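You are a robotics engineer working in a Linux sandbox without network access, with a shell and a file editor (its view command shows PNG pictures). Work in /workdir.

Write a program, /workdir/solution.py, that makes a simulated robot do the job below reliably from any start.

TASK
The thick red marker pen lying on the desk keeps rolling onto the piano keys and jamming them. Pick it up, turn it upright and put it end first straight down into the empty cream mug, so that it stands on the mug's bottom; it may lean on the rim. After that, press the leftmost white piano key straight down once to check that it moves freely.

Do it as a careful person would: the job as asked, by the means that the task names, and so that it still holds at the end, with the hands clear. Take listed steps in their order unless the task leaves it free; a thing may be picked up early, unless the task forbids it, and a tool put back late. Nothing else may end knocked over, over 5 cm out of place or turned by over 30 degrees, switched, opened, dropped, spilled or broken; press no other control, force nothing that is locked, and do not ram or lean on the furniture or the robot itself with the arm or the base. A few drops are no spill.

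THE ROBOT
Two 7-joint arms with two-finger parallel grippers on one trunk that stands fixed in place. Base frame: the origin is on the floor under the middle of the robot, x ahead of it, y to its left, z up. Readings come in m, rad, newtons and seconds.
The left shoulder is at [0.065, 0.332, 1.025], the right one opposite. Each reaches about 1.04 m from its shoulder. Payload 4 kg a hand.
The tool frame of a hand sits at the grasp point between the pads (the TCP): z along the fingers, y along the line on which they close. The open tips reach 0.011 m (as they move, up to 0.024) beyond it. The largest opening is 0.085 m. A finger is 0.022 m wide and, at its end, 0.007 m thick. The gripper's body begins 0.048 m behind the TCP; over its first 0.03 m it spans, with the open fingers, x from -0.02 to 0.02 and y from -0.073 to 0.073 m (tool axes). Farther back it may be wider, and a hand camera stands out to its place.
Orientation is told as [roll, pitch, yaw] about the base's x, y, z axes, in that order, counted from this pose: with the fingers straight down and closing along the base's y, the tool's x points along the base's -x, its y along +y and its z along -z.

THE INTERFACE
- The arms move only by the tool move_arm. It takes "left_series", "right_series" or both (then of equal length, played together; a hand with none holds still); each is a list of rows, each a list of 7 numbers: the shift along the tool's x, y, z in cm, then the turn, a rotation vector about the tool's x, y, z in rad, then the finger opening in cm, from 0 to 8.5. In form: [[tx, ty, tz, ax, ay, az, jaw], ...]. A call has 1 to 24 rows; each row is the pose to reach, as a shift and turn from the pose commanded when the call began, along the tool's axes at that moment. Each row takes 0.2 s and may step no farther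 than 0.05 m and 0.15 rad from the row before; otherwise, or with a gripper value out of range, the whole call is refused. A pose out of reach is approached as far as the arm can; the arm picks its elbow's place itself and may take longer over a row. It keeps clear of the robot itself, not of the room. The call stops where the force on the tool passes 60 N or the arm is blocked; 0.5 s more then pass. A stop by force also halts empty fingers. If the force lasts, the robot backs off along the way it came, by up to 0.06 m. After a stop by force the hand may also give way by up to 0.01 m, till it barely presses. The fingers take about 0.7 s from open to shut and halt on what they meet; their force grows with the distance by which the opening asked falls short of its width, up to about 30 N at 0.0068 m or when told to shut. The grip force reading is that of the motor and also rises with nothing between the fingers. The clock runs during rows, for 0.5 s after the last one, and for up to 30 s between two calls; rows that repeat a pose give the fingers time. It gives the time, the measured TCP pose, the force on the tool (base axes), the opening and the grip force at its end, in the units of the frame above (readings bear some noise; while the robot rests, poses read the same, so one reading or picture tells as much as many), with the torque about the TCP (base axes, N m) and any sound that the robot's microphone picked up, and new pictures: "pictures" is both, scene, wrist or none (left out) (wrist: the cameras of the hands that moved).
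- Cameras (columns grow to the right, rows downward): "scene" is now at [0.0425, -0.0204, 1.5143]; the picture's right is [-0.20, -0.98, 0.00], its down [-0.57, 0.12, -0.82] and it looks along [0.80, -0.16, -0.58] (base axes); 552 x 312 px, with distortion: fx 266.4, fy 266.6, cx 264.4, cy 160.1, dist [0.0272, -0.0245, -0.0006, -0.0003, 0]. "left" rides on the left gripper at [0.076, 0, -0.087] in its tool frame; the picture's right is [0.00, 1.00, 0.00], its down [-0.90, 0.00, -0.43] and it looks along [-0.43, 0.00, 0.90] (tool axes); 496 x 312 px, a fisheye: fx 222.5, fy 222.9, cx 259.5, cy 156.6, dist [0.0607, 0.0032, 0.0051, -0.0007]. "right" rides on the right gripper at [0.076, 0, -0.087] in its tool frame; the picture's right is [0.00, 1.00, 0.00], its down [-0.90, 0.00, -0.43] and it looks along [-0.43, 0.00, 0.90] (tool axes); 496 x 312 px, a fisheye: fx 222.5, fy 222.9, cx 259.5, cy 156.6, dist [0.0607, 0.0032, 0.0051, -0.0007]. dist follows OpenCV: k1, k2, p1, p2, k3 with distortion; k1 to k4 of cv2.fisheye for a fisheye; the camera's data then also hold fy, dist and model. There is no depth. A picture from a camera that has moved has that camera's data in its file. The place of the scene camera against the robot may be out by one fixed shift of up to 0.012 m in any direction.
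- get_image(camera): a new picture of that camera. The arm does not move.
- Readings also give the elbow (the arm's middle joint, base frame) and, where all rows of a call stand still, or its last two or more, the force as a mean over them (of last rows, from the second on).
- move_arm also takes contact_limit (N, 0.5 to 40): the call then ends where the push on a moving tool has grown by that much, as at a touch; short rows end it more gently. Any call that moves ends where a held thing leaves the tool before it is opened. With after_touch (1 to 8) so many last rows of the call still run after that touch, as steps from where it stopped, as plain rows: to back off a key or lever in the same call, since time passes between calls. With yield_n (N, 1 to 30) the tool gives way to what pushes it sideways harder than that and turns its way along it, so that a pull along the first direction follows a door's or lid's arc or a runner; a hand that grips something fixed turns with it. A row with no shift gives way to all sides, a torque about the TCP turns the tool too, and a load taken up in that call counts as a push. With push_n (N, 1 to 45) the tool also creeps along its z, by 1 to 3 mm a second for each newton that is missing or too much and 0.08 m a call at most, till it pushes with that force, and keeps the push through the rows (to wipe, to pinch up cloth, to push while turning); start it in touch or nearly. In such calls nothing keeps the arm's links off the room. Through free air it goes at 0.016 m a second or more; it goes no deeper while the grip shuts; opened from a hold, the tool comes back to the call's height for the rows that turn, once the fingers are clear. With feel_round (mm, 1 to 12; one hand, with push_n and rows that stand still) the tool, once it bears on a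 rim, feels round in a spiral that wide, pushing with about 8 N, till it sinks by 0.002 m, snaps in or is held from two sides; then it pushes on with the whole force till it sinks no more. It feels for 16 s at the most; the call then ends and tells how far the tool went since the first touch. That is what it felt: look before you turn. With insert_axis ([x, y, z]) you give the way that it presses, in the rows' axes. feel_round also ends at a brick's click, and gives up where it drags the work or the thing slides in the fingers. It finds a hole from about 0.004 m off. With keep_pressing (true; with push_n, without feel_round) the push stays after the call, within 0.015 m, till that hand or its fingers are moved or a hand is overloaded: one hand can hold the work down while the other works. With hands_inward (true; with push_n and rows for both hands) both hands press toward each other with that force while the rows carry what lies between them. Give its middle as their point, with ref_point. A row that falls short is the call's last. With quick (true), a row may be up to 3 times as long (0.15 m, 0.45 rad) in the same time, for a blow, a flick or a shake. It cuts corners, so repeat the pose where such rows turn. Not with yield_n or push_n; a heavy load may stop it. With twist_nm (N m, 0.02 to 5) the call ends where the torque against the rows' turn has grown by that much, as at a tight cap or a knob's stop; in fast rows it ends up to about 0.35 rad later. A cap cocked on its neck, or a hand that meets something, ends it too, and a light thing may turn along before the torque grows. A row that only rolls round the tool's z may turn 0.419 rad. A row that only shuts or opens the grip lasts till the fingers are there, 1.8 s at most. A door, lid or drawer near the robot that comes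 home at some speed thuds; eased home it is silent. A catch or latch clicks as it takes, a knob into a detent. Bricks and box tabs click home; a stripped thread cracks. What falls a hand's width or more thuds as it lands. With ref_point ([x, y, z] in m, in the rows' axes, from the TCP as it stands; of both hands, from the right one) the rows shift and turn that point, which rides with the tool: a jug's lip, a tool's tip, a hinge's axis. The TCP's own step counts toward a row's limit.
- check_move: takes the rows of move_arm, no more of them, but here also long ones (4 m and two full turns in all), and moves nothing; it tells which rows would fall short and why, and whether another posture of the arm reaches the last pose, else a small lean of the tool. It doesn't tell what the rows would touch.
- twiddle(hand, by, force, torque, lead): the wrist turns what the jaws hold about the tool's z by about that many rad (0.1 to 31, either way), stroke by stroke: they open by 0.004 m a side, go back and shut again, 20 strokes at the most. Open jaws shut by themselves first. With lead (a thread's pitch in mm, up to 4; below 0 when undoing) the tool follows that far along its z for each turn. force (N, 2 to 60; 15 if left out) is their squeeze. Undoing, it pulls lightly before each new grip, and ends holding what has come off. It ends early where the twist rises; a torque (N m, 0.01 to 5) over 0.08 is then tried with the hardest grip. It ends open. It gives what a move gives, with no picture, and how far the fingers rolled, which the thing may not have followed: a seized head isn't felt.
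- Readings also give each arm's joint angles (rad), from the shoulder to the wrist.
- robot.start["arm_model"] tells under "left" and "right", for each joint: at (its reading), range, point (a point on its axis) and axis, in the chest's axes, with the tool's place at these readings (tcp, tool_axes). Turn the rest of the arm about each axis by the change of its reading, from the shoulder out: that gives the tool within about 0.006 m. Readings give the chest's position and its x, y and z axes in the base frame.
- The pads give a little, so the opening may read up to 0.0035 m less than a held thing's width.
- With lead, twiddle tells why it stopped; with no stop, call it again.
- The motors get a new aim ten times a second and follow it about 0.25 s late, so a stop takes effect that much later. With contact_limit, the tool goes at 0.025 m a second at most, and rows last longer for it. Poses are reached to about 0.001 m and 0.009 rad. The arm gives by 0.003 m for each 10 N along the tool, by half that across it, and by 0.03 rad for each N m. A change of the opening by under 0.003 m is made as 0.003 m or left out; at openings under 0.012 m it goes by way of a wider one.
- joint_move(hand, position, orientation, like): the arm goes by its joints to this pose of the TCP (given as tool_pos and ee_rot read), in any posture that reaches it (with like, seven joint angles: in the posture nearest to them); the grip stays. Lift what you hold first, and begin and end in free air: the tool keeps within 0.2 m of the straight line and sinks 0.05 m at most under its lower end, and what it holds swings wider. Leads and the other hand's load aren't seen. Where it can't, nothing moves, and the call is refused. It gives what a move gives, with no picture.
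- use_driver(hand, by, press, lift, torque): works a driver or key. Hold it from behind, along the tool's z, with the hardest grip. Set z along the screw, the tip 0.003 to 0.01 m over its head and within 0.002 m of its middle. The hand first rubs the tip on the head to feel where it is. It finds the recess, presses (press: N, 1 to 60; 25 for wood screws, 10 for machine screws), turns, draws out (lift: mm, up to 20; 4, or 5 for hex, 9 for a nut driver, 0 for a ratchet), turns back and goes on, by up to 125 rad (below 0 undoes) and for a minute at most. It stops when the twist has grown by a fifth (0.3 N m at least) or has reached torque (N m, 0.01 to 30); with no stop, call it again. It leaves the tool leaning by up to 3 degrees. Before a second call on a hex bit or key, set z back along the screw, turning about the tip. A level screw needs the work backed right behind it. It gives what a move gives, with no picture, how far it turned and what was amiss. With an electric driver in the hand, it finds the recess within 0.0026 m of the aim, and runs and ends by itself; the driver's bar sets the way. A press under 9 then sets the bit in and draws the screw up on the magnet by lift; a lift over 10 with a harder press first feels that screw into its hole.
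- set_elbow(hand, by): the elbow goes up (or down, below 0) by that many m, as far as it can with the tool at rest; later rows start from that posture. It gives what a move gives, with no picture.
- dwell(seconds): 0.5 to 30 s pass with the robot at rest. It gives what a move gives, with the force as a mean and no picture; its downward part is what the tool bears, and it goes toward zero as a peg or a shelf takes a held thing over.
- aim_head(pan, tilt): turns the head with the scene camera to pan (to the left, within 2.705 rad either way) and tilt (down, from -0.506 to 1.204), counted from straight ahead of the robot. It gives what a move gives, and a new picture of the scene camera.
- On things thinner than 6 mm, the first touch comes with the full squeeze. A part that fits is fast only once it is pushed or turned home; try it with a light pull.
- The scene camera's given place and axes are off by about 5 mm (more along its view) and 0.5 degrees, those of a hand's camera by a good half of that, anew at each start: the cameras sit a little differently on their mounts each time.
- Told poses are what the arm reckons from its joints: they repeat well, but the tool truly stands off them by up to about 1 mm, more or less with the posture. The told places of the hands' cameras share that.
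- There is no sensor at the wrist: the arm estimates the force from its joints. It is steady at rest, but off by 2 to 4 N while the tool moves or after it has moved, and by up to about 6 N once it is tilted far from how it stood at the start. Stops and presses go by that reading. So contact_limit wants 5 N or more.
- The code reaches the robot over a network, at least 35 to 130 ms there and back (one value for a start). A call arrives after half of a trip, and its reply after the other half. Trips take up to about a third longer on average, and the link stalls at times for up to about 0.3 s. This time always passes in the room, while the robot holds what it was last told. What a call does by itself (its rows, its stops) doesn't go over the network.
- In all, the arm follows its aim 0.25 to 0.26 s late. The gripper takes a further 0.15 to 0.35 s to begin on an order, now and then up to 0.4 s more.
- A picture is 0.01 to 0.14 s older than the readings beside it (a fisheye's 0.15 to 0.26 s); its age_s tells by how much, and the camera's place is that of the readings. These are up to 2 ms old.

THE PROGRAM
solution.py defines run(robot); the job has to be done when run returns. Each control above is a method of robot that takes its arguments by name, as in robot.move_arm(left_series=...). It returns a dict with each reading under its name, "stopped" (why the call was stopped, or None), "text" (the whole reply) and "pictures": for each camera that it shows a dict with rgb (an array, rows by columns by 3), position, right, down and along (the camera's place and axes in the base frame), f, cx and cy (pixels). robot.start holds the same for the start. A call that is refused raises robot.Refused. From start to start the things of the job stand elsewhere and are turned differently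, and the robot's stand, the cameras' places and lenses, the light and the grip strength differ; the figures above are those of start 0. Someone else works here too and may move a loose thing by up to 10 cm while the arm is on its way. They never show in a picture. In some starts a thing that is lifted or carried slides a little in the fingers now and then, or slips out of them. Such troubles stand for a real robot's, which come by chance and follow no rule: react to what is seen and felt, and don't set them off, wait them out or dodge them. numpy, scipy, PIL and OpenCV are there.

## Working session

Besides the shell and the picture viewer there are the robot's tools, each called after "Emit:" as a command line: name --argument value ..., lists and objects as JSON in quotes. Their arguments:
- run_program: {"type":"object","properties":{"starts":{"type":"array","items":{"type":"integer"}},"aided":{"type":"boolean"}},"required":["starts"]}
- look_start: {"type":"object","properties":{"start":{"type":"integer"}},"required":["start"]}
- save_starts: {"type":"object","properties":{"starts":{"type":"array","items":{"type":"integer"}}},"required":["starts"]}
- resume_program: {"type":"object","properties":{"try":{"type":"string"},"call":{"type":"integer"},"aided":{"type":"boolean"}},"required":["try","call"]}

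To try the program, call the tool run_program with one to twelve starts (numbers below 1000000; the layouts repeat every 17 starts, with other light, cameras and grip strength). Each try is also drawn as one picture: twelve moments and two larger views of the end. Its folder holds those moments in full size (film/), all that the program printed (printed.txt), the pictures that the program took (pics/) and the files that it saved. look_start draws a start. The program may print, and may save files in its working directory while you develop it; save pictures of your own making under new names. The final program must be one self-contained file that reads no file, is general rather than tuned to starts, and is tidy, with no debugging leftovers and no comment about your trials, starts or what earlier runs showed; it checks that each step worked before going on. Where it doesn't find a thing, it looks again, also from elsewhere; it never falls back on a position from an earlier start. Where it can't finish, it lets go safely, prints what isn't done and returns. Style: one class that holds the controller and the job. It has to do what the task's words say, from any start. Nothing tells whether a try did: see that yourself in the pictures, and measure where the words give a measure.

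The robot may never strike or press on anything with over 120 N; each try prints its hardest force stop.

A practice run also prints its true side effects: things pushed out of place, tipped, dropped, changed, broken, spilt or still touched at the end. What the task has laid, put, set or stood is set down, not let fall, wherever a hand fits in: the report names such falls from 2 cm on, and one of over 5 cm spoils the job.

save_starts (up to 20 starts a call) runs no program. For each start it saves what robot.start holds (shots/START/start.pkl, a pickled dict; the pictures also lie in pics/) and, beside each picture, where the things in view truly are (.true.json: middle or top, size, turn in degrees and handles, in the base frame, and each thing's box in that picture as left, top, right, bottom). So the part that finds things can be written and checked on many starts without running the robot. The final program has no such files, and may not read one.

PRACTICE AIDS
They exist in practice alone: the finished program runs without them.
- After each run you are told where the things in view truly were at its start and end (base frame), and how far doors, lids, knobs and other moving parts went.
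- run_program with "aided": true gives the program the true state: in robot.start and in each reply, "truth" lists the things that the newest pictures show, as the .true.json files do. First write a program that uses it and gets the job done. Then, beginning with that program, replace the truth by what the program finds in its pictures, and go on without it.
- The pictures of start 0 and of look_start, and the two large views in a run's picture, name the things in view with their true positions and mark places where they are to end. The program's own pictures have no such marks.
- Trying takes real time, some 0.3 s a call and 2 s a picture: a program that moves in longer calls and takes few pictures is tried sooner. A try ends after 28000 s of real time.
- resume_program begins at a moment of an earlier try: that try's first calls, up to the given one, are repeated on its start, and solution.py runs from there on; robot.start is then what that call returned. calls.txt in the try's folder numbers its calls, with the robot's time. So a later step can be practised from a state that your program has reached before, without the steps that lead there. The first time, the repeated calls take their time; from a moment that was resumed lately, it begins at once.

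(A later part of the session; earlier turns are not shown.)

Emit:
run_program --starts '[1022,1023,1024,1025,1028,1029,1030,1031,1032,1033,1034,1035]'

```text
start 1022: the program ran to its end; ended at 175 s after 78 calls; force stops 0; side effects: none; picture: runs/021_start1022/film.png
truly, at the start (base frame, m): marker pen middle [0.62, 0.213, 0.939], turned -92.0 degrees; mug middle [0.98, 0.173, 0.977], turned -123.0 degrees; bottom c piano key middle [0.574, -0.032, 0.869], turned to -0.0 degrees (shut 0.0, open 4.0); bottom d piano key middle [0.574, -0.057, 0.869], turned to -0.0 degrees (shut 0.0, open 4.0); bottom e piano key middle [0.574, -0.083, 0.869], turned to -0.0 degrees (shut 0.0, open 4.0); bottom f piano key middle [0.573, -0.102, 0.869], turned to -0.0 degrees (shut 0.0, open 4.0); bottom g piano key middle [0.572, -0.127, 0.869], turned to -0.0 degrees (shut 0.0, open 4.0); bottom a piano key middle [0.572, -0.152, 0.869], turned to -0.0 degrees (shut 0.0, open 4.0); bottom d sharp piano key middle [0.61, -0.071, 0.878], turned to -0.0 degrees (shut 0.0, open 4.0); bottom c sharp piano key middle [0.61, -0.043, 0.878], turned to -0.0 degrees (shut 0.0, open 4.0); modulation wheel middle [0.598, 0.011, 0.874], turned to 0.0 degrees (shut 0.0, open 40.0); bottom f sharp piano key middle [0.61, -0.113, 0.878], turned to -0.0 degrees (shut 0.0, open 4.0); bottom b piano key middle [0.573, -0.177, 0.869], turned to -0.0 degrees (shut 0.0, open 4.0); bottom g sharp piano key middle [0.61, -0.139, 0.878], turned to -0.0 degrees (shut 0.0, open 4.0); pitch wheel middle [0.598, 0.046, 0.874], turned to 0.0 degrees (shut 0.0, open 40.0); low c piano key middle [0.574, -0.196, 0.869], turned to -0.0 degrees (shut 0.0, open 4.0)
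truly, at the end (base frame, m): marker pen middle [0.988, 0.189, 1.004], turned -13.0 degrees; mug middle [0.98, 0.173, 0.977], turned -123.0 degrees; bottom c piano key middle [0.574, -0.032, 0.869], turned to -0.0 degrees (shut 0.0, open 4.0); low f piano key middle [0.573, -0.266, 0.869], turned to -0.0 degrees (shut 0.0, open 4.0); low g piano key middle [0.572, -0.291, 0.869], turned to -0.0 degrees (shut 0.0, open 4.0); low e piano key middle [0.574, -0.247, 0.869], turned to -0.0 degrees (shut 0.0, open 4.0); low a piano key middle [0.572, -0.316, 0.869], turned to -0.0 degrees (shut 0.0, open 4.0); low d piano key middle [0.574, -0.221, 0.869], turned to -0.0 degrees (shut 0.0, open 4.0); low f sharp piano key middle [0.61, -0.277, 0.878], turned to -0.0 degrees (shut 0.0, open 4.0); low g sharp piano key middle [0.61, -0.303, 0.878], turned to -0.0 degrees (shut 0.0, open 4.0); low d sharp piano key middle [0.61, -0.235, 0.878], turned to -0.0 degrees (shut 0.0, open 4.0); low b piano key middle [0.573, -0.341, 0.869], turned to -0.0 degrees (shut 0.0, open 4.0); low c piano key middle [0.574, -0.196, 0.869], turned to -0.0 degrees (shut 0.0, open 4.0); low a sharp piano key middle [0.61, -0.33, 0.878], turned to -0.0 degrees (shut 0.0, open 4.0); low c sharp piano key middle [0.61, -0.208, 0.878], turned to -0.0 degrees (shut 0.0, open 4.0); middle c piano key middle [0.574, -0.36, 0.869], turned to -0.0 degrees (shut 0.0, open 4.0)
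truly, parts that move: bottom c piano key turns from 0 (shut) to 4 (open) degrees: -0 at the start, -0 to 3.7 on the way, -0 at the end; bottom d piano key turns from 0 (shut) to 4 (open) degrees: -0 at the start, -0 to -0 on the way, -0 at the end; bottom e piano key turns from 0 (shut) to 4 (open) degrees: -0 at the start, -0 to -0 on the way, -0 at the end; bottom f piano key turns from 0 (shut) to 4 (open) degrees: -0 at the start, -0 to -0 on the way, -0 at the end; bottom g piano key turns from 0 (shut) to 4 (open) degrees: -0 at the start, -0 to -0 on the way, -0 at the end; bottom a piano key turns from 0 (shut) to 4 (open) degrees: -0 at the start, -0 to -0 on the way, -0 at the end; bottom d sharp piano key turns from 0 (shut) to 4 (open) degrees: -0 at the start, -0 to -0 on the way, -0 at the end; bottom c sharp piano key turns from 0 (shut) to 4 (open) degrees: -0 at the start, -0 to -0 on the way, -0 at the end
Starting on the pen again: stopped in row 2 (left hand): the held thing left the tool; the commanded pose is now the measured one.
Done: the pen is in the mug and the key moves.

start 1023: the program ran to its end; ended at 133 s after 60 calls; force stops 0; side effects: none; picture: runs/021_start1023/film.png
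truly, at the start (base frame, m): marker pen middle [0.652, 0.088, 0.939], turned -40.0 degrees; mug middle [0.876, 0.111, 0.977], turned 179.0 degrees; bottom c piano key middle [0.524, -0.132, 0.869], turned to -0.0 degrees (shut 0.0, open 4.0); bottom d piano key middle [0.524, -0.157, 0.869], turned to -0.0 degrees (shut 0.0, open 4.0); bottom e piano key middle [0.524, -0.183, 0.869], turned to -0.0 degrees (shut 0.0, open 4.0); bottom f piano key middle [0.523, -0.202, 0.869], turned to -0.0 degrees (shut 0.0, open 4.0); modulation wheel middle [0.548, -0.089, 0.874], turned to 0.0 degrees (shut 0.0, open 40.0); bottom c sharp piano key middle [0.56, -0.143, 0.878], turned to -0.0 degrees (shut 0.0, open 4.0); bottom g piano key middle [0.522, -0.227, 0.869], turned to -0.0 degrees (shut 0.0, open 4.0); bottom d sharp piano key middle [0.56, -0.171, 0.878], turned to -0.0 degrees (shut 0.0, open 4.0); pitch wheel middle [0.548, -0.054, 0.874], turned to 0.0 degrees (shut 0.0, open 40.0); bottom a piano key middle [0.522, -0.252, 0.869], turned to -0.0 degrees (shut 0.0, open 4.0); bottom f sharp piano key middle [0.56, -0.213, 0.878], turned to -0.0 degrees (shut 0.0, open 4.0); bottom g sharp piano key middle [0.56, -0.239, 0.878], turned to -0.0 degrees (shut 0.0, open 4.0); bottom b piano key middle [0.523, -0.277, 0.869], turned to -0.0 degrees (shut 0.0, open 4.0); bottom a sharp piano key middle [0.56, -0.266, 0.878], turned to -0.0 degrees (shut 0.0, open 4.0)
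truly, at the end (base frame, m): marker pen middle [0.886, 0.113, 1.004], turned -20.0 degrees; mug middle [0.876, 0.111, 0.977], turned 179.0 degrees; bottom c piano key middle [0.524, -0.132, 0.869], turned to -0.0 degrees (shut 0.0, open 4.0); bottom a sharp piano key middle [0.56, -0.266, 0.878], turned to -0.0 degrees (shut 0.0, open 4.0); bottom b piano key middle [0.523, -0.277, 0.869], turned to -0.0 degrees (shut 0.0, open 4.0); bottom g sharp piano key middle [0.56, -0.239, 0.878], turned to -0.0 degrees (shut 0.0, open 4.0); bottom a piano key middle [0.522, -0.252, 0.869], turned to -0.0 degrees (shut 0.0, open 4.0); low c sharp piano key middle [0.56, -0.308, 0.878], turned to -0.0 degrees (shut 0.0, open 4.0); low c piano key middle [0.524, -0.296, 0.869], turned to -0.0 degrees (shut 0.0, open 4.0); bottom g piano key middle [0.522, -0.227, 0.869], turned to -0.0 degrees (shut 0.0, open 4.0); bottom f sharp piano key middle [0.56, -0.213, 0.878], turned to -0.0 degrees (shut 0.0, open 4.0); low d piano key middle [0.524, -0.321, 0.869], turned to -0.0 degrees (shut 0.0, open 4.0); low d sharp piano key middle [0.56, -0.335, 0.878], turned to -0.0 degrees (shut 0.0, open 4.0); bottom f piano key middle [0.523, -0.202, 0.869], turned to -0.0 degrees (shut 0.0, open 4.0); low e piano key middle [0.524, -0.347, 0.869], turned to -0.0 degrees (shut 0.0, open 4.0); bottom e piano key middle [0.524, -0.183, 0.869], turned to -0.0 degrees (shut 0.0, open 4.0)
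truly, parts that move: bottom c piano key turns from 0 (shut) to 4 (open) degrees: -0 at the start, -0 to 3.7 on the way, -0 at the end; bottom d piano key turns from 0 (shut) to 4 (open) degrees: -0 at the start, -0 to -0 on the way, -0 at the end; bottom e piano key turns from 0 (shut) to 4 (open) degrees: -0 at the start, -0 to -0 on the way, -0 at the end; bottom f piano key turns from 0 (shut) to 4 (open) degrees: -0 at the start, -0 to -0 on the way, -0 at the end; modulation wheel turns from 0 (shut) to 40 (open) degrees: 0 at the start, 0 to 0 on the way, 0 at the end; bottom c sharp piano key turns from 0 (shut) to 4 (open) degrees: -0 at the start, -0 to -0 on the way, -0 at the end; bottom g piano key turns from 0 (shut) to 4 (open) degrees: -0 at the start, -0 to -0 on the way, -0 at the end; bottom d sharp piano key turns from 0 (shut) to 4 (open) degrees: -0 at the start, -0 to -0 on the way, -0 at the end
Done: the pen is in the mug and the key moves.

start 1024: the program ran to its end; ended at 154 s after 75 calls; force stops 0; side effects: none; picture: runs/021_start1024/film.png
truly, at the start (base frame, m): marker pen middle [0.716, 0.104, 0.939], turned -72.0 degrees; mug middle [0.824, 0.164, 0.977], turned 85.0 degrees; bottom c piano key middle [0.524, -0.082, 0.869], turned to -0.0 degrees (shut 0.0, open 4.0); bottom d piano key middle [0.524, -0.107, 0.869], turned to -0.0 degrees (shut 0.0, open 4.0); bottom e piano key middle [0.524, -0.133, 0.869], turned to -0.0 degrees (shut 0.0, open 4.0); bottom f piano key middle [0.523, -0.152, 0.869], turned to -0.0 degrees (shut 0.0, open 4.0); bottom c sharp piano key middle [0.56, -0.093, 0.878], turned to -0.0 degrees (shut 0.0, open 4.0); bottom g piano key middle [0.522, -0.177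, 0.869], turned to -0.0 degrees (shut 0.0, open 4.0); modulation wheel middle [0.548, -0.039, 0.874], turned to 0.0 degrees (shut 0.0, open 40.0); bottom d sharp piano key middle [0.56, -0.121, 0.878], turned to -0.0 degrees (shut 0.0, open 4.0); bottom f sharp piano key middle [0.56, -0.163, 0.878], turned to -0.0 degrees (shut 0.0, open 4.0); pitch wheel middle [0.548, -0.004, 0.874], turned to 0.0 degrees (shut 0.0, open 40.0); bottom a piano key middle [0.522, -0.202, 0.869], turned to -0.0 degrees (shut 0.0, open 4.0); bottom g sharp piano key middle [0.56, -0.189, 0.878], turned to -0.0 degrees (shut 0.0, open 4.0); bottom b piano key middle [0.523, -0.227, 0.869], turned to -0.0 degrees (shut 0.0, open 4.0); bottom a sharp piano key middle [0.56, -0.216, 0.878], turned to -0.0 degrees (shut 0.0, open 4.0)
truly, at the end (base frame, m): marker pen middle [0.832, 0.142, 0.998], turned 140.0 degrees; mug middle [0.824, 0.164, 0.977], turned 85.0 degrees; bottom c piano key middle [0.524, -0.082, 0.869], turned to -0.0 degrees (shut 0.0, open 4.0); low c sharp piano key middle [0.56, -0.258, 0.878], turned to -0.0 degrees (shut 0.0, open 4.0); low d sharp piano key middle [0.56, -0.285, 0.878], turned to -0.0 degrees (shut 0.0, open 4.0); low d piano key middle [0.524, -0.271, 0.869], turned to -0.0 degrees (shut 0.0, open 4.0); low c piano key middle [0.524, -0.246, 0.869], turned to -0.0 degrees (shut 0.0, open 4.0); low e piano key middle [0.524, -0.297, 0.869], turned to -0.0 degrees (shut 0.0, open 4.0); bottom b piano key middle [0.523, -0.227, 0.869], turned to -0.0 degrees (shut 0.0, open 4.0); bottom a sharp piano key middle [0.56, -0.216, 0.878], turned to -0.0 degrees (shut 0.0, open 4.0); low f piano key middle [0.523, -0.316, 0.869], turned to -0.0 degrees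 (shut 0.0, open 4.0); low f sharp piano key middle [0.56, -0.327, 0.878], turned to -0.0 degrees (shut 0.0, open 4.0); bottom a piano key middle [0.522, -0.202, 0.869], turned to -0.0 degrees (shut 0.0, open 4.0); low g piano key middle [0.522, -0.341, 0.869], turned to -0.0 degrees (shut 0.0, open 4.0); bottom g sharp piano key middle [0.56, -0.189, 0.878], turned to -0.0 degrees (shut 0.0, open 4.0); low g sharp piano key middle [0.56, -0.353, 0.878], turned to -0.0 degrees (shut 0.0, open 4.0)
truly, parts that move: bottom c piano key turns from 0 (shut) to 4 (open) degrees: -0 at the start, -0 to 3.7 on the way, -0 at the end; bottom d piano key turns from 0 (shut) to 4 (open) degrees: -0 at the start, -0 to -0 on the way, -0 at the end; bottom e piano key turns from 0 (shut) to 4 (open) degrees: -0 at the start, -0 to -0 on the way, -0 at the end; bottom f piano key turns from 0 (shut) to 4 (open) degrees: -0 at the start, -0 to -0 on the way, -0 at the end; bottom c sharp piano key turns from 0 (shut) to 4 (open) degrees: -0 at the start, -0 to -0 on the way, -0 at the end; bottom g piano key turns from 0 (shut) to 4 (open) degrees: -0 at the start, -0 to -0 on the way, -0 at the end; modulation wheel turns from 0 (shut) to 40 (open) degrees: 0 at the start, 0 to 0 on the way, 0 at the end; bottom d sharp piano key turns from 0 (shut) to 4 (open) degrees: -0 at the start, -0 to -0 on the way, -0 at the end
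Starting on the pen again: the pen has left the fingers.
Starting on the pen again: the pen has left the fingers.
Done: the pen is in the mug and the key moves.

start 1025: the program ran to its end; ended at 168 s after 89 calls; force stops 0; side effects: none; picture: runs/021_start1025/film.png
truly, at the start (base frame, m): marker pen middle [0.642, 0.168, 0.939], turned -109.0 degrees; mug middle [0.792, 0.18, 0.977], turned -25.0 degrees; bottom c piano key middle [0.474, -0.082, 0.869], turned to -0.0 degrees (shut 0.0, open 4.0); bottom d piano key middle [0.474, -0.107, 0.869], turned to -0.0 degrees (shut 0.0, open 4.0); bottom e piano key middle [0.474, -0.133, 0.869], turned to -0.0 degrees (shut 0.0, open 4.0); bottom f piano key middle [0.473, -0.152, 0.869], turned to -0.0 degrees (shut 0.0, open 4.0); bottom g piano key middle [0.472, -0.177, 0.869], turned to -0.0 degrees (shut 0.0, open 4.0); bottom d sharp piano key middle [0.51, -0.121, 0.878], turned to -0.0 degrees (shut 0.0, open 4.0); bottom c sharp piano key middle [0.51, -0.093, 0.878], turned to -0.0 degrees (shut 0.0, open 4.0); bottom f sharp piano key middle [0.51, -0.163, 0.878], turned to -0.0 degrees (shut 0.0, open 4.0); bottom a piano key middle [0.472, -0.202, 0.869], turned to -0.0 degrees (shut 0.0, open 4.0); bottom g sharp piano key middle [0.51, -0.189, 0.878], turned to -0.0 degrees (shut 0.0, open 4.0); modulation wheel middle [0.498, -0.039, 0.874], turned to 0.0 degrees (shut 0.0, open 40.0); bottom b piano key middle [0.473, -0.227, 0.869], turned to -0.0 degrees (shut 0.0, open 4.0); bottom a sharp piano key middle [0.51, -0.216, 0.878], turned to -0.0 degrees (shut 0.0, open 4.0); low c piano key middle [0.474, -0.246, 0.869], turned to -0.0 degrees (shut 0.0, open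 4.0)
truly, at the end (base frame, m): marker pen middle [0.767, 0.191, 1.004], turned -32.0 degrees; mug middle [0.792, 0.18, 0.977], turned -25.0 degrees; bottom c piano key middle [0.474, -0.082, 0.869], turned to -0.0 degrees (shut 0.0, open 4.0); low c sharp piano key middle [0.51, -0.258, 0.878], turned to -0.0 degrees (shut 0.0, open 4.0); low d sharp piano key middle [0.51, -0.285, 0.878], turned to -0.0 degrees (shut 0.0, open 4.0); bottom a sharp piano key middle [0.51, -0.216, 0.878], turned to -0.0 degrees (shut 0.0, open 4.0); low f sharp piano key middle [0.51, -0.327, 0.878], turned to -0.0 degrees (shut 0.0, open 4.0); low d piano key middle [0.474, -0.271, 0.869], turned to -0.0 degrees (shut 0.0, open 4.0); low c piano key middle [0.474, -0.246, 0.869], turned to -0.0 degrees (shut 0.0, open 4.0); low e piano key middle [0.474, -0.297, 0.869], turned to -0.0 degrees (shut 0.0, open 4.0); bottom b piano key middle [0.473, -0.227, 0.869], turned to -0.0 degrees (shut 0.0, open 4.0); bottom g sharp piano key middle [0.51, -0.189, 0.878], turned to -0.0 degrees (shut 0.0, open 4.0); low f piano key middle [0.473, -0.316, 0.869], turned to -0.0 degrees (shut 0.0, open 4.0); low g sharp piano key middle [0.51, -0.353, 0.878], turned to -0.0 degrees (shut 0.0, open 4.0); bottom a piano key middle [0.472, -0.202, 0.869], turned to -0.0 degrees (shut 0.0, open 4.0); low g piano key middle [0.472, -0.341, 0.869], turned to -0.0 degrees (shut 0.0, open 4.0)
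truly, parts that move: bottom c piano key turns from 0 (shut) to 4 (open) degrees: -0 at the start, -0 to 3.7 on the way, -0 at the end; bottom d piano key turns from 0 (shut) to 4 (open) degrees: -0 at the start, -0 to -0 on the way, -0 at the end; bottom e piano key turns from 0 (shut) to 4 (open) degrees: -0 at the start, -0 to -0 on the way, -0 at the end; bottom f piano key turns from 0 (shut) to 4 (open) degrees: -0 at the start, -0 to -0 on the way, -0 at the end; bottom g piano key turns from 0 (shut) to 4 (open) degrees: -0 at the start, -0 to -0 on the way, -0 at the end; bottom d sharp piano key turns from 0 (shut) to 4 (open) degrees: -0 at the start, -0 to -0 on the way, -0 at the end; bottom c sharp piano key turns from 0 (shut) to 4 (open) degrees: -0 at the start, -0 to -0 on the way, -0 at the end; bottom f sharp piano key turns from 0 (shut) to 4 (open) degrees: -0 at the start, -0 to -0 on the way, -0 at the end
Starting on the pen again: the pen has left the fingers.
Done: the pen is in the mug and the key moves.

start 1028: the program ran to its end; ended at 133 s after 64 calls; force stops 0; side effects: none; picture: runs/021_start1028/film.png
truly, at the start (base frame, m): marker pen middle [0.591, 0.152, 0.939], turned 131.0 degrees; mug middle [0.847, 0.064, 0.977], turned 1.0 degrees; bottom c piano key middle [0.524, -0.082, 0.869], turned to -0.0 degrees (shut 0.0, open 4.0); bottom e piano key middle [0.524, -0.133, 0.869], turned to -0.0 degrees (shut 0.0, open 4.0); bottom d piano key middle [0.524, -0.107, 0.869], turned to -0.0 degrees (shut 0.0, open 4.0); bottom f piano key middle [0.523, -0.152, 0.869], turned to -0.0 degrees (shut 0.0, open 4.0); bottom g piano key middle [0.522, -0.177, 0.869], turned to -0.0 degrees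 (shut 0.0, open 4.0); bottom a piano key middle [0.522, -0.202, 0.869], turned to -0.0 degrees (shut 0.0, open 4.0); bottom d sharp piano key middle [0.56, -0.121, 0.878], turned to -0.0 degrees (shut 0.0, open 4.0); bottom c sharp piano key middle [0.56, -0.093, 0.878], turned to -0.0 degrees (shut 0.0, open 4.0); bottom f sharp piano key middle [0.56, -0.163, 0.878], turned to -0.0 degrees (shut 0.0, open 4.0); bottom b piano key middle [0.523, -0.227, 0.869], turned to -0.0 degrees (shut 0.0, open 4.0); bottom g sharp piano key middle [0.56, -0.189, 0.878], turned to -0.0 degrees (shut 0.0, open 4.0); modulation wheel middle [0.548, -0.039, 0.874], turned to 0.0 degrees (shut 0.0, open 40.0); low c piano key middle [0.524, -0.246, 0.869], turned to -0.0 degrees (shut 0.0, open 4.0); bottom a sharp piano key middle [0.56, -0.216, 0.878], turned to -0.0 degrees (shut 0.0, open 4.0)
truly, at the end (base frame, m): marker pen middle [0.827, 0.076, 1.004], turned -31.0 degrees; mug middle [0.847, 0.064, 0.977], turned 1.0 degrees; bottom c piano key middle [0.524, -0.082, 0.869], turned to -0.0 degrees (shut 0.0, open 4.0); low c sharp piano key middle [0.56, -0.258, 0.878], turned to -0.0 degrees (shut 0.0, open 4.0); low d sharp piano key middle [0.56, -0.285, 0.878], turned to -0.0 degrees (shut 0.0, open 4.0); low d piano key middle [0.524, -0.271, 0.869], turned to -0.0 degrees (shut 0.0, open 4.0); low c piano key middle [0.524, -0.246, 0.869], turned to -0.0 degrees (shut 0.0, open 4.0); low e piano key middle [0.524, -0.297, 0.869], turned to -0.0 degrees (shut 0.0, open 4.0); bottom b piano key middle [0.523, -0.227, 0.869], turned to -0.0 degrees (shut 0.0, open 4.0); bottom a sharp piano key middle [0.56, -0.216, 0.878], turned to -0.0 degrees (shut 0.0, open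 4.0); low f piano key middle [0.523, -0.316, 0.869], turned to -0.0 degrees (shut 0.0, open 4.0); low f sharp piano key middle [0.56, -0.327, 0.878], turned to -0.0 degrees (shut 0.0, open 4.0); bottom a piano key middle [0.522, -0.202, 0.869], turned to -0.0 degrees (shut 0.0, open 4.0); low g piano key middle [0.522, -0.341, 0.869], turned to -0.0 degrees (shut 0.0, open 4.0); bottom g sharp piano key middle [0.56, -0.189, 0.878], turned to -0.0 degrees (shut 0.0, open 4.0); low g sharp piano key middle [0.56, -0.353, 0.878], turned to -0.0 degrees (shut 0.0, open 4.0)
truly, parts that move: bottom c piano key turns from 0 (shut) to 4 (open) degrees: -0 at the start, -0 to 3.7 on the way, -0 at the end; bottom e piano key turns from 0 (shut) to 4 (open) degrees: -0 at the start, -0 to -0 on the way, -0 at the end; bottom d piano key turns from 0 (shut) to 4 (open) degrees: -0 at the start, -0 to -0 on the way, -0 at the end; bottom f piano key turns from 0 (shut) to 4 (open) degrees: -0 at the start, -0 to -0 on the way, -0 at the end; bottom g piano key turns from 0 (shut) to 4 (open) degrees: -0 at the start, -0 to -0 on the way, -0 at the end; bottom a piano key turns from 0 (shut) to 4 (open) degrees: -0 at the start, -0 to -0 on the way, -0 at the end; bottom d sharp piano key turns from 0 (shut) to 4 (open) degrees: -0 at the start, -0 to -0 on the way, -0 at the end; bottom c sharp piano key turns from 0 (shut) to 4 (open) degrees: -0 at the start, -0 to -0 on the way, -0 at the end
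Done: the pen is in the mug and the key moves.

start 1029: the program ran to its end; ended at 133 s after 60 calls; force stops 0; side effects: none; picture: runs/021_start1029/film.png
truly, at the start (base frame, m): marker pen middle [0.646, 0.107, 0.939], turned -41.0 degrees; mug middle [0.858, 0.181, 0.977], turned 81.0 degrees; bottom c piano key middle [0.474, -0.082, 0.869], turned to -0.0 degrees (shut 0.0, open 4.0); bottom e piano key middle [0.474, -0.133, 0.869], turned to -0.0 degrees (shut 0.0, open 4.0); bottom f piano key middle [0.473, -0.152, 0.869], turned to -0.0 degrees (shut 0.0, open 4.0); bottom d piano key middle [0.474, -0.107, 0.869], turned to -0.0 degrees (shut 0.0, open 4.0); bottom g piano key middle [0.472, -0.177, 0.869], turned to -0.0 degrees (shut 0.0, open 4.0); bottom d sharp piano key middle [0.51, -0.121, 0.878], turned to -0.0 degrees (shut 0.0, open 4.0); bottom a piano key middle [0.472, -0.202, 0.869], turned to -0.0 degrees (shut 0.0, open 4.0); bottom f sharp piano key middle [0.51, -0.163, 0.878], turned to -0.0 degrees (shut 0.0, open 4.0); bottom c sharp piano key middle [0.51, -0.093, 0.878], turned to -0.0 degrees (shut 0.0, open 4.0); bottom g sharp piano key middle [0.51, -0.189, 0.878], turned to -0.0 degrees (shut 0.0, open 4.0); bottom b piano key middle [0.473, -0.227, 0.869], turned to -0.0 degrees (shut 0.0, open 4.0); modulation wheel middle [0.498, -0.039, 0.874], turned to 0.0 degrees (shut 0.0, open 40.0); bottom a sharp piano key middle [0.51, -0.216, 0.878], turned to -0.0 degrees (shut 0.0, open 4.0); low c piano key middle [0.474, -0.246, 0.869], turned to -0.0 degrees (shut 0.0, open 4.0)
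truly, at the end (base frame, m): marker pen middle [0.854, 0.16, 1.004], turned -16.0 degrees; mug middle [0.858, 0.18, 0.977], turned 81.0 degrees; bottom c piano key middle [0.474, -0.082, 0.869], turned to -0.0 degrees (shut 0.0, open 4.0); low c sharp piano key middle [0.51, -0.258, 0.878], turned to -0.0 degrees (shut 0.0, open 4.0); low d sharp piano key middle [0.51, -0.285, 0.878], turned to -0.0 degrees (shut 0.0, open 4.0); bottom a sharp piano key middle [0.51, -0.216, 0.878], turned to -0.0 degrees (shut 0.0, open 4.0); low f sharp piano key middle [0.51, -0.327, 0.878], turned to -0.0 degrees (shut 0.0, open 4.0); low d piano key middle [0.474, -0.271, 0.869], turned to -0.0 degrees (shut 0.0, open 4.0); low c piano key middle [0.474, -0.246, 0.869], turned to -0.0 degrees (shut 0.0, open 4.0); low e piano key middle [0.474, -0.297, 0.869], turned to -0.0 degrees (shut 0.0, open 4.0); bottom b piano key middle [0.473, -0.227, 0.869], turned to -0.0 degrees (shut 0.0, open 4.0); bottom g sharp piano key middle [0.51, -0.189, 0.878], turned to -0.0 degrees (shut 0.0, open 4.0); low f piano key middle [0.473, -0.316, 0.869], turned to -0.0 degrees (shut 0.0, open 4.0); low g sharp piano key middle [0.51, -0.353, 0.878], turned to -0.0 degrees (shut 0.0, open 4.0); bottom a piano key middle [0.472, -0.202, 0.869], turned to -0.0 degrees (shut 0.0, open 4.0); low g piano key middle [0.472, -0.341, 0.869], turned to -0.0 degrees (shut 0.0, open 4.0)
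truly, parts that move: bottom c piano key turns from 0 (shut) to 4 (open) degrees: -0 at the start, -0 to 3.7 on the way, -0 at the end; bottom e piano key turns from 0 (shut) to 4 (open) degrees: -0 at the start, -0 to -0 on the way, -0 at the end; bottom f piano key turns from 0 (shut) to 4 (open) degrees: -0 at the start, -0 to -0 on the way, -0 at the end; bottom d piano key turns from 0 (shut) to 4 (open) degrees: -0 at the start, -0 to -0 on the way, -0 at the end; bottom g piano key turns from 0 (shut) to 4 (open) degrees: -0 at the start, -0 to -0 on the way, -0 at the end; bottom d sharp piano key turns from 0 (shut) to 4 (open) degrees: -0 at the start, -0 to -0 on the way, -0 at the end; bottom a piano key turns from 0 (shut) to 4 (open) degrees: -0 at the start, -0 to -0 on the way, -0 at the end; bottom f sharp piano key turns from 0 (shut) to 4 (open) degrees: -0 at the start, -0 to -0 on the way, -0 at the end
Done: the pen is in the mug and the key moves.

start 1030: the program ran to its end; ended at 178 s after 87 calls; force stops 0; side effects: none; picture: runs/021_start1030/film.png
truly, at the start (base frame, m): marker pen middle [0.649, 0.189, 0.939], turned -175.0 degrees; mug middle [0.795, 0.191, 0.977], turned -121.0 degrees; bottom c piano key middle [0.524, -0.032, 0.869], turned to -0.0 degrees (shut 0.0, open 4.0); bottom d piano key middle [0.524, -0.057, 0.869], turned to -0.0 degrees (shut 0.0, open 4.0); bottom e piano key middle [0.524, -0.083, 0.869], turned to -0.0 degrees (shut 0.0, open 4.0); bottom f piano key middle [0.523, -0.102, 0.869], turned to -0.0 degrees (shut 0.0, open 4.0); bottom g piano key middle [0.522, -0.127, 0.869], turned to -0.0 degrees (shut 0.0, open 4.0); bottom d sharp piano key middle [0.56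, -0.071, 0.878], turned to -0.0 degrees (shut 0.0, open 4.0); bottom a piano key middle [0.522, -0.152, 0.869], turned to -0.0 degrees (shut 0.0, open 4.0); bottom c sharp piano key middle [0.56, -0.043, 0.878], turned to -0.0 degrees (shut 0.0, open 4.0); bottom f sharp piano key middle [0.56, -0.113, 0.878], turned to -0.0 degrees (shut 0.0, open 4.0); modulation wheel middle [0.548, 0.011, 0.874], turned to 0.0 degrees (shut 0.0, open 40.0); bottom g sharp piano key middle [0.56, -0.139, 0.878], turned to -0.0 degrees (shut 0.0, open 4.0); bottom b piano key middle [0.523, -0.177, 0.869], turned to -0.0 degrees (shut 0.0, open 4.0); bottom a sharp piano key middle [0.56, -0.166, 0.878], turned to -0.0 degrees (shut 0.0, open 4.0); low c piano key middle [0.524, -0.196, 0.869], turned to -0.0 degrees (shut 0.0, open 4.0)
truly, at the end (base frame, m): marker pen middle [0.806, 0.209, 1.004], turned -44.0 degrees; mug middle [0.795, 0.191, 0.977], turned -121.0 degrees; bottom c piano key middle [0.524, -0.032, 0.869], turned to -0.0 degrees (shut 0.0, open 4.0); low f sharp piano key middle [0.56, -0.277, 0.878], turned to -0.0 degrees (shut 0.0, open 4.0); low f piano key middle [0.523, -0.266, 0.869], turned to -0.0 degrees (shut 0.0, open 4.0); low g sharp piano key middle [0.56, -0.303, 0.878], turned to -0.0 degrees (shut 0.0, open 4.0); low g piano key middle [0.522, -0.291, 0.869], turned to -0.0 degrees (shut 0.0, open 4.0); low d sharp piano key middle [0.56, -0.235, 0.878], turned to -0.0 degrees (shut 0.0, open 4.0); low e piano key middle [0.524, -0.247, 0.869], turned to -0.0 degrees (shut 0.0, open 4.0); low a piano key middle [0.522, -0.316, 0.869], turned to -0.0 degrees (shut 0.0, open 4.0); low d piano key middle [0.524, -0.221, 0.869], turned to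 -0.0 degrees (shut 0.0, open 4.0); low a sharp piano key middle [0.56, -0.33, 0.878], turned to -0.0 degrees (shut 0.0, open 4.0); low c sharp piano key middle [0.56, -0.208, 0.878], turned to -0.0 degrees (shut 0.0, open 4.0); low b piano key middle [0.523, -0.341, 0.869], turned to -0.0 degrees (shut 0.0, open 4.0); low c piano key middle [0.524, -0.196, 0.869], turned to -0.0 degrees (shut 0.0, open 4.0); middle c piano key middle [0.524, -0.36, 0.869], turned to -0.0 degrees (shut 0.0, open 4.0)
truly, parts that move: bottom c piano key turns from 0 (shut) to 4 (open) degrees: -0 at the start, -0 to 3.7 on the way, -0 at the end; bottom d piano key turns from 0 (shut) to 4 (open) degrees: -0 at the start, -0 to -0 on the way, -0 at the end; bottom e piano key turns from 0 (shut) to 4 (open) degrees: -0 at the start, -0 to -0 on the way, -0 at the end; bottom f piano key turns from 0 (shut) to 4 (open) degrees: -0 at the start, -0 to -0 on the way, -0 at the end; bottom g piano key turns from 0 (shut) to 4 (open) degrees: -0 at the start, -0 to -0 on the way, -0 at the end; bottom d sharp piano key turns from 0 (shut) to 4 (open) degrees: -0 at the start, -0 to -0 on the way, -0 at the end; bottom a piano key turns from 0 (shut) to 4 (open) degrees: -0 at the start, -0 to -0 on the way, -0 at the end; bottom c sharp piano key turns from 0 (shut) to 4 (open) degrees: -0 at the start, -0 to -0 on the way, -0 at the end
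Starting on the pen again: the pen has left the fingers.
Done: the pen is in the mug and the key moves.

start 1031: the program ran to its end; ended at 162 s after 72 calls; force stops 0; side effects: none; picture: runs/021_start1031/film.png
truly, at the start (base frame, m): marker pen middle [0.656, 0.195, 0.939], turned -89.0 degrees; mug middle [0.936, 0.2, 0.977], turned 11.0 degrees; bottom c piano key middle [0.574, -0.032, 0.869], turned to -0.0 degrees (shut 0.0, open 4.0); bottom g piano key middle [0.572, -0.127, 0.869], turned to -0.0 degrees (shut 0.0, open 4.0); bottom f piano key middle [0.573, -0.102, 0.869], turned to -0.0 degrees (shut 0.0, open 4.0); bottom a piano key middle [0.572, -0.152, 0.869], turned to -0.0 degrees (shut 0.0, open 4.0); bottom e piano key middle [0.574, -0.083, 0.869], turned to -0.0 degrees (shut 0.0, open 4.0); bottom d piano key middle [0.574, -0.057, 0.869], turned to -0.0 degrees (shut 0.0, open 4.0); bottom b piano key middle [0.573, -0.177, 0.869], turned to -0.0 degrees (shut 0.0, open 4.0); low c piano key middle [0.574, -0.196, 0.869], turned to -0.0 degrees (shut 0.0, open 4.0); bottom f sharp piano key middle [0.61, -0.113, 0.878], turned to -0.0 degrees (shut 0.0, open 4.0); bottom g sharp piano key middle [0.61, -0.139, 0.878], turned to -0.0 degrees (shut 0.0, open 4.0); low d piano key middle [0.574, -0.221, 0.869], turned to -0.0 degrees (shut 0.0, open 4.0); bottom d sharp piano key middle [0.61, -0.071, 0.878], turned to -0.0 degrees (shut 0.0, open 4.0); bottom a sharp piano key middle [0.61, -0.166, 0.878], turned to -0.0 degrees (shut 0.0, open 4.0); bottom c sharp piano key middle [0.61, -0.043, 0.878], turned to -0.0 degrees (shut 0.0, open 4.0)
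truly, at the end (base frame, m): marker pen middle [0.917, 0.199, 1.004], turned -16.0 degrees; mug middle [0.936, 0.2, 0.977], turned 11.0 degrees; bottom c piano key middle [0.574, -0.032, 0.869], turned to -0.0 degrees (shut 0.0, open 4.0); low f piano key middle [0.573, -0.266, 0.869], turned to -0.0 degrees (shut 0.0, open 4.0); low g piano key middle [0.572, -0.291, 0.869], turned to -0.0 degrees (shut 0.0, open 4.0); low e piano key middle [0.574, -0.247, 0.869], turned to -0.0 degrees (shut 0.0, open 4.0); low a piano key middle [0.572, -0.316, 0.869], turned to -0.0 degrees (shut 0.0, open 4.0); low d piano key middle [0.574, -0.221, 0.869], turned to -0.0 degrees (shut 0.0, open 4.0); low f sharp piano key middle [0.61, -0.277, 0.878], turned to -0.0 degrees (shut 0.0, open 4.0); low g sharp piano key middle [0.61, -0.303, 0.878], turned to -0.0 degrees (shut 0.0, open 4.0); low d sharp piano key middle [0.61, -0.235, 0.878], turned to -0.0 degrees (shut 0.0, open 4.0); low b piano key middle [0.573, -0.341, 0.869], turned to -0.0 degrees (shut 0.0, open 4.0); low c piano key middle [0.574, -0.196, 0.869], turned to -0.0 degrees (shut 0.0, open 4.0); low a sharp piano key middle [0.61, -0.33, 0.878], turned to -0.0 degrees (shut 0.0, open 4.0); low c sharp piano key middle [0.61, -0.208, 0.878], turned to -0.0 degrees (shut 0.0, open 4.0); middle c piano key middle [0.574, -0.36, 0.869], turned to -0.0 degrees (shut 0.0, open 4.0)
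truly, parts that move: bottom c piano key turns from 0 (shut) to 4 (open) degrees: -0 at the start, -0 to 3.7 on the way, -0 at the end; bottom g piano key turns from 0 (shut) to 4 (open) degrees: -0 at the start, -0 to -0 on the way, -0 at the end; bottom f piano key turns from 0 (shut) to 4 (open) degrees: -0 at the start, -0 to -0 on the way, -0 at the end; bottom a piano key turns from 0 (shut) to 4 (open) degrees: -0 at the start, -0 to -0 on the way, -0 at the end; bottom e piano key turns from 0 (shut) to 4 (open) degrees: -0 at the start, -0 to -0 on the way, -0 at the end; bottom d piano key turns from 0 (shut) to 4 (open) degrees: -0 at the start, -0 to -0 on the way, -0 at the end; bottom b piano key turns from 0 (shut) to 4 (open) degrees: -0 at the start, -0 to -0 on the way, -0 at the end; low c piano key turns from 0 (shut) to 4 (open) degrees: -0 at the start, -0 to -0 on the way, -0 at the end
Starting on the pen again: the pen does not lie where it was seen.
Done: the pen is in the mug and the key moves.

start 1032: the program ran to its end; ended at 141 s after 64 calls; force stops 0; side effects: none; picture: runs/021_start1032/film.png
truly, at the start (base frame, m): marker pen middle [0.644, 0.198, 0.939], turned 35.0 degrees; mug middle [0.968, 0.134, 0.977], turned 62.0 degrees; bottom c piano key middle [0.574, -0.082, 0.869], turned to -0.0 degrees (shut 0.0, open 4.0); bottom d piano key middle [0.574, -0.107, 0.869], turned to -0.0 degrees (shut 0.0, open 4.0); bottom e piano key middle [0.574, -0.133, 0.869], turned to -0.0 degrees (shut 0.0, open 4.0); bottom f piano key middle [0.573, -0.152, 0.869], turned to -0.0 degrees (shut 0.0, open 4.0); bottom g piano key middle [0.572, -0.177, 0.869], turned to -0.0 degrees (shut 0.0,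 open 4.0); bottom a piano key middle [0.572, -0.202, 0.869], turned to -0.0 degrees (shut 0.0, open 4.0); bottom d sharp piano key middle [0.61, -0.121, 0.878], turned to -0.0 degrees (shut 0.0, open 4.0); bottom b piano key middle [0.573, -0.227, 0.869], turned to -0.0 degrees (shut 0.0, open 4.0); bottom c sharp piano key middle [0.61, -0.093, 0.878], turned to -0.0 degrees (shut 0.0, open 4.0); bottom f sharp piano key middle [0.61, -0.163, 0.878], turned to -0.0 degrees (shut 0.0, open 4.0); modulation wheel middle [0.598, -0.039, 0.874], turned to 0.0 degrees (shut 0.0, open 40.0); bottom g sharp piano key middle [0.61, -0.189, 0.878], turned to -0.0 degrees (shut 0.0, open 4.0); low c piano key middle [0.574, -0.246, 0.869], turned to -0.0 degrees (shut 0.0, open 4.0); bottom a sharp piano key middle [0.61, -0.216, 0.878], turned to -0.0 degrees (shut 0.0, open 4.0)
truly, at the end (base frame, m): marker pen middle [0.962, 0.117, 1.004], turned -19.0 degrees; mug middle [0.968, 0.134, 0.977], turned 62.0 degrees; bottom c piano key middle [0.574, -0.082, 0.869], turned to -0.0 degrees (shut 0.0, open 4.0); low d piano key middle [0.574, -0.271, 0.869], turned to -0.0 degrees (shut 0.0, open 4.0); low c piano key middle [0.574, -0.246, 0.869], turned to -0.0 degrees (shut 0.0, open 4.0); low e piano key middle [0.574, -0.297, 0.869], turned to -0.0 degrees (shut 0.0, open 4.0); bottom b piano key middle [0.573, -0.227, 0.869], turned to -0.0 degrees (shut 0.0, open 4.0); low f piano key middle [0.573, -0.316, 0.869], turned to -0.0 degrees (shut 0.0, open 4.0); low c sharp piano key middle [0.61, -0.258, 0.878], turned to -0.0 degrees (shut 0.0, open 4.0); low d sharp piano key middle [0.61, -0.285, 0.878], turned to -0.0 degrees (shut 0.0, open 4.0); bottom a piano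 key middle [0.572, -0.202, 0.869], turned to -0.0 degrees (shut 0.0, open 4.0); low g piano key middle [0.572, -0.341, 0.869], turned to -0.0 degrees (shut 0.0, open 4.0); bottom a sharp piano key middle [0.61, -0.216, 0.878], turned to -0.0 degrees (shut 0.0, open 4.0); low f sharp piano key middle [0.61, -0.327, 0.878], turned to -0.0 degrees (shut 0.0, open 4.0); bottom g piano key middle [0.572, -0.177, 0.869], turned to -0.0 degrees (shut 0.0, open 4.0); low a piano key middle [0.572, -0.366, 0.869], turned to -0.0 degrees (shut 0.0, open 4.0)
truly, parts that move: bottom c piano key turns from 0 (shut) to 4 (open) degrees: -0 at the start, -0 to 3.7 on the way, -0 at the end; bottom d piano key turns from 0 (shut) to 4 (open) degrees: -0 at the start, -0 to -0 on the way, -0 at the end; bottom e piano key turns from 0 (shut) to 4 (open) degrees: -0 at the start, -0 to -0 on the way, -0 at the end; bottom f piano key turns from 0 (shut) to 4 (open) degrees: -0 at the start, -0 to -0 on the way, -0 at the end; bottom g piano key turns from 0 (shut) to 4 (open) degrees: -0 at the start, -0 to -0 on the way, -0 at the end; bottom a piano key turns from 0 (shut) to 4 (open) degrees: -0 at the start, -0 to -0 on the way, -0 at the end; bottom d sharp piano key turns from 0 (shut) to 4 (open) degrees: -0 at the start, -0 to -0 on the way, -0 at the end; bottom b piano key turns from 0 (shut) to 4 (open) degrees: -0 at the start, -0 to -0 on the way, -0 at the end
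Done: the pen is in the mug and the key moves.

start 1033: the program ran to its end; ended at 180 s after 90 calls; force stops 0; side effects: none; picture: runs/021_start1033/film.png
truly, at the start (base frame, m): marker pen middle [0.572, 0.093, 0.939], turned -99.0 degrees; mug middle [0.857, 0.088, 0.977], turned -125.0 degrees; bottom c piano key middle [0.524, -0.132, 0.869], turned to -0.0 degrees (shut 0.0, open 4.0); bottom d piano key middle [0.524, -0.157, 0.869], turned to -0.0 degrees (shut 0.0, open 4.0); bottom e piano key middle [0.524, -0.183, 0.869], turned to -0.0 degrees (shut 0.0, open 4.0); bottom f piano key middle [0.523, -0.202, 0.869], turned to -0.0 degrees (shut 0.0, open 4.0); modulation wheel middle [0.548, -0.089, 0.874], turned to 0.0 degrees (shut 0.0, open 40.0); bottom c sharp piano key middle [0.56, -0.143, 0.878], turned to -0.0 degrees (shut 0.0, open 4.0); bottom d sharp piano key middle [0.56, -0.171, 0.878], turned to -0.0 degrees (shut 0.0, open 4.0); bottom g piano key middle [0.522, -0.227, 0.869], turned to -0.0 degrees (shut 0.0, open 4.0); pitch wheel middle [0.548, -0.054, 0.874], turned to 0.0 degrees (shut 0.0, open 40.0); bottom f sharp piano key middle [0.56, -0.213, 0.878], turned to -0.0 degrees (shut 0.0, open 4.0); bottom a piano key middle [0.522, -0.252, 0.869], turned to -0.0 degrees (shut 0.0, open 4.0); bottom g sharp piano key middle [0.56, -0.239, 0.878], turned to -0.0 degrees (shut 0.0, open 4.0); bottom b piano key middle [0.523, -0.277, 0.869], turned to -0.0 degrees (shut 0.0, open 4.0); bottom a sharp piano key middle [0.56, -0.266, 0.878], turned to -0.0 degrees (shut 0.0, open 4.0)
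truly, at the end (base frame, m): marker pen middle [0.859, 0.102, 1.004], turned 52.0 degrees; mug middle [0.857, 0.088, 0.977], turned -125.0 degrees; bottom c piano key middle [0.524, -0.132, 0.869], turned to -0.0 degrees (shut 0.0, open 4.0); bottom a sharp piano key middle [0.56, -0.266, 0.878], turned to -0.0 degrees (shut 0.0, open 4.0); bottom b piano key middle [0.523, -0.277, 0.869], turned to -0.0 degrees (shut 0.0, open 4.0); bottom g sharp piano key middle [0.56, -0.239, 0.878], turned to -0.0 degrees (shut 0.0, open 4.0); bottom a piano key middle [0.522, -0.252, 0.869], turned to -0.0 degrees (shut 0.0, open 4.0); low c sharp piano key middle [0.56, -0.308, 0.878], turned to -0.0 degrees (shut 0.0, open 4.0); low c piano key middle [0.524, -0.296, 0.869], turned to -0.0 degrees (shut 0.0, open 4.0); bottom g piano key middle [0.522, -0.227, 0.869], turned to -0.0 degrees (shut 0.0, open 4.0); bottom f sharp piano key middle [0.56, -0.213, 0.878], turned to -0.0 degrees (shut 0.0, open 4.0); low d piano key middle [0.524, -0.321, 0.869], turned to -0.0 degrees (shut 0.0, open 4.0); low d sharp piano key middle [0.56, -0.335, 0.878], turned to -0.0 degrees (shut 0.0, open 4.0); bottom f piano key middle [0.523, -0.202, 0.869], turned to -0.0 degrees (shut 0.0, open 4.0); low e piano key middle [0.524, -0.347, 0.869], turned to -0.0 degrees (shut 0.0, open 4.0); bottom e piano key middle [0.524, -0.183, 0.869], turned to -0.0 degrees (shut 0.0, open 4.0)
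truly, parts that move: bottom c piano key turns from 0 (shut) to 4 (open) degrees: -0 at the start, -0 to 3.7 on the way, -0 at the end; bottom d piano key turns from 0 (shut) to 4 (open) degrees: -0 at the start, -0 to -0 on the way, -0 at the end; bottom e piano key turns from 0 (shut) to 4 (open) degrees: -0 at the start, -0 to -0 on the way, -0 at the end; bottom f piano key turns from 0 (shut) to 4 (open) degrees: -0 at the start, -0 to -0 on the way, -0 at the end; modulation wheel turns from 0 (shut) to 40 (open) degrees: 0 at the start, 0 to 0 on the way, 0 at the end; bottom c sharp piano key turns from 0 (shut) to 4 (open) degrees: -0 at the start, -0 to -0 on the way, -0 at the end; bottom d sharp piano key turns from 0 (shut) to 4 (open) degrees: -0 at the start, -0 to -0 on the way, -0 at the end; bottom g piano key turns from 0 (shut) to 4 (open) degrees: -0 at the start, -0 to -0 on the way, -0 at the end
Starting on the pen again: the pen has left the fingers.
Done: the pen is in the mug and the key moves.

start 1034: the program ran to its end; ended at 189 s after 81 calls; force stops 0; side effects: none; picture: runs/021_start1034/film.png
truly, at the start (base frame, m): marker pen middle [0.669, 0.171, 0.939], turned 161.0 degrees; mug middle [0.785, 0.044, 0.977], turned -178.0 degrees; bottom c piano key middle [0.574, -0.132, 0.869], turned to -0.0 degrees (shut 0.0, open 4.0); bottom d piano key middle [0.574, -0.157, 0.869], turned to -0.0 degrees (shut 0.0, open 4.0); bottom e piano key middle [0.574, -0.183, 0.869], turned to -0.0 degrees (shut 0.0, open 4.0); bottom f piano key middle [0.573, -0.202, 0.869], turned to -0.0 degrees (shut 0.0, open 4.0); modulation wheel middle [0.598, -0.089, 0.874], turned to 0.0 degrees (shut 0.0,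 open 40.0); bottom g piano key middle [0.572, -0.227, 0.869], turned to -0.0 degrees (shut 0.0, open 4.0); bottom c sharp piano key middle [0.61, -0.143, 0.878], turned to -0.0 degrees (shut 0.0, open 4.0); pitch wheel middle [0.598, -0.054, 0.874], turned to 0.0 degrees (shut 0.0, open 40.0); bottom d sharp piano key middle [0.61, -0.171, 0.878], turned to -0.0 degrees (shut 0.0, open 4.0); bottom a piano key middle [0.572, -0.252, 0.869], turned to -0.0 degrees (shut 0.0, open 4.0); bottom f sharp piano key middle [0.61, -0.213, 0.878], turned to -0.0 degrees (shut 0.0, open 4.0); bottom b piano key middle [0.573, -0.277, 0.869], turned to -0.0 degrees (shut 0.0, open 4.0); bottom g sharp piano key middle [0.61, -0.239, 0.878], turned to -0.0 degrees (shut 0.0, open 4.0); low c piano key middle [0.574, -0.296, 0.869], turned to -0.0 degrees (shut 0.0, open 4.0)
truly, at the end (base frame, m): marker pen middle [0.812, 0.057, 1.004], turned -21.0 degrees; mug middle [0.785, 0.044, 0.977], turned -178.0 degrees; bottom c piano key middle [0.574, -0.132, 0.869], turned to -0.0 degrees (shut 0.0, open 4.0); bottom b piano key middle [0.573, -0.277, 0.869], turned to -0.0 degrees (shut 0.0, open 4.0); bottom a piano key middle [0.572, -0.252, 0.869], turned to -0.0 degrees (shut 0.0, open 4.0); low c piano key middle [0.574, -0.296, 0.869], turned to -0.0 degrees (shut 0.0, open 4.0); bottom g piano key middle [0.572, -0.227, 0.869], turned to -0.0 degrees (shut 0.0, open 4.0); low d piano key middle [0.574, -0.321, 0.869], turned to -0.0 degrees (shut 0.0, open 4.0); bottom a sharp piano key middle [0.61, -0.266, 0.878], turned to -0.0 degrees (shut 0.0, open 4.0); bottom g sharp piano key middle [0.61, -0.239, 0.878], turned to -0.0 degrees (shut 0.0, open 4.0); low c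 sharp piano key middle [0.61, -0.308, 0.878], turned to -0.0 degrees (shut 0.0, open 4.0); bottom f piano key middle [0.573, -0.202, 0.869], turned to -0.0 degrees (shut 0.0, open 4.0); bottom f sharp piano key middle [0.61, -0.213, 0.878], turned to -0.0 degrees (shut 0.0, open 4.0); low e piano key middle [0.574, -0.347, 0.869], turned to -0.0 degrees (shut 0.0, open 4.0); low d sharp piano key middle [0.61, -0.335, 0.878], turned to -0.0 degrees (shut 0.0, open 4.0); bottom e piano key middle [0.574, -0.183, 0.869], turned to -0.0 degrees (shut 0.0, open 4.0)
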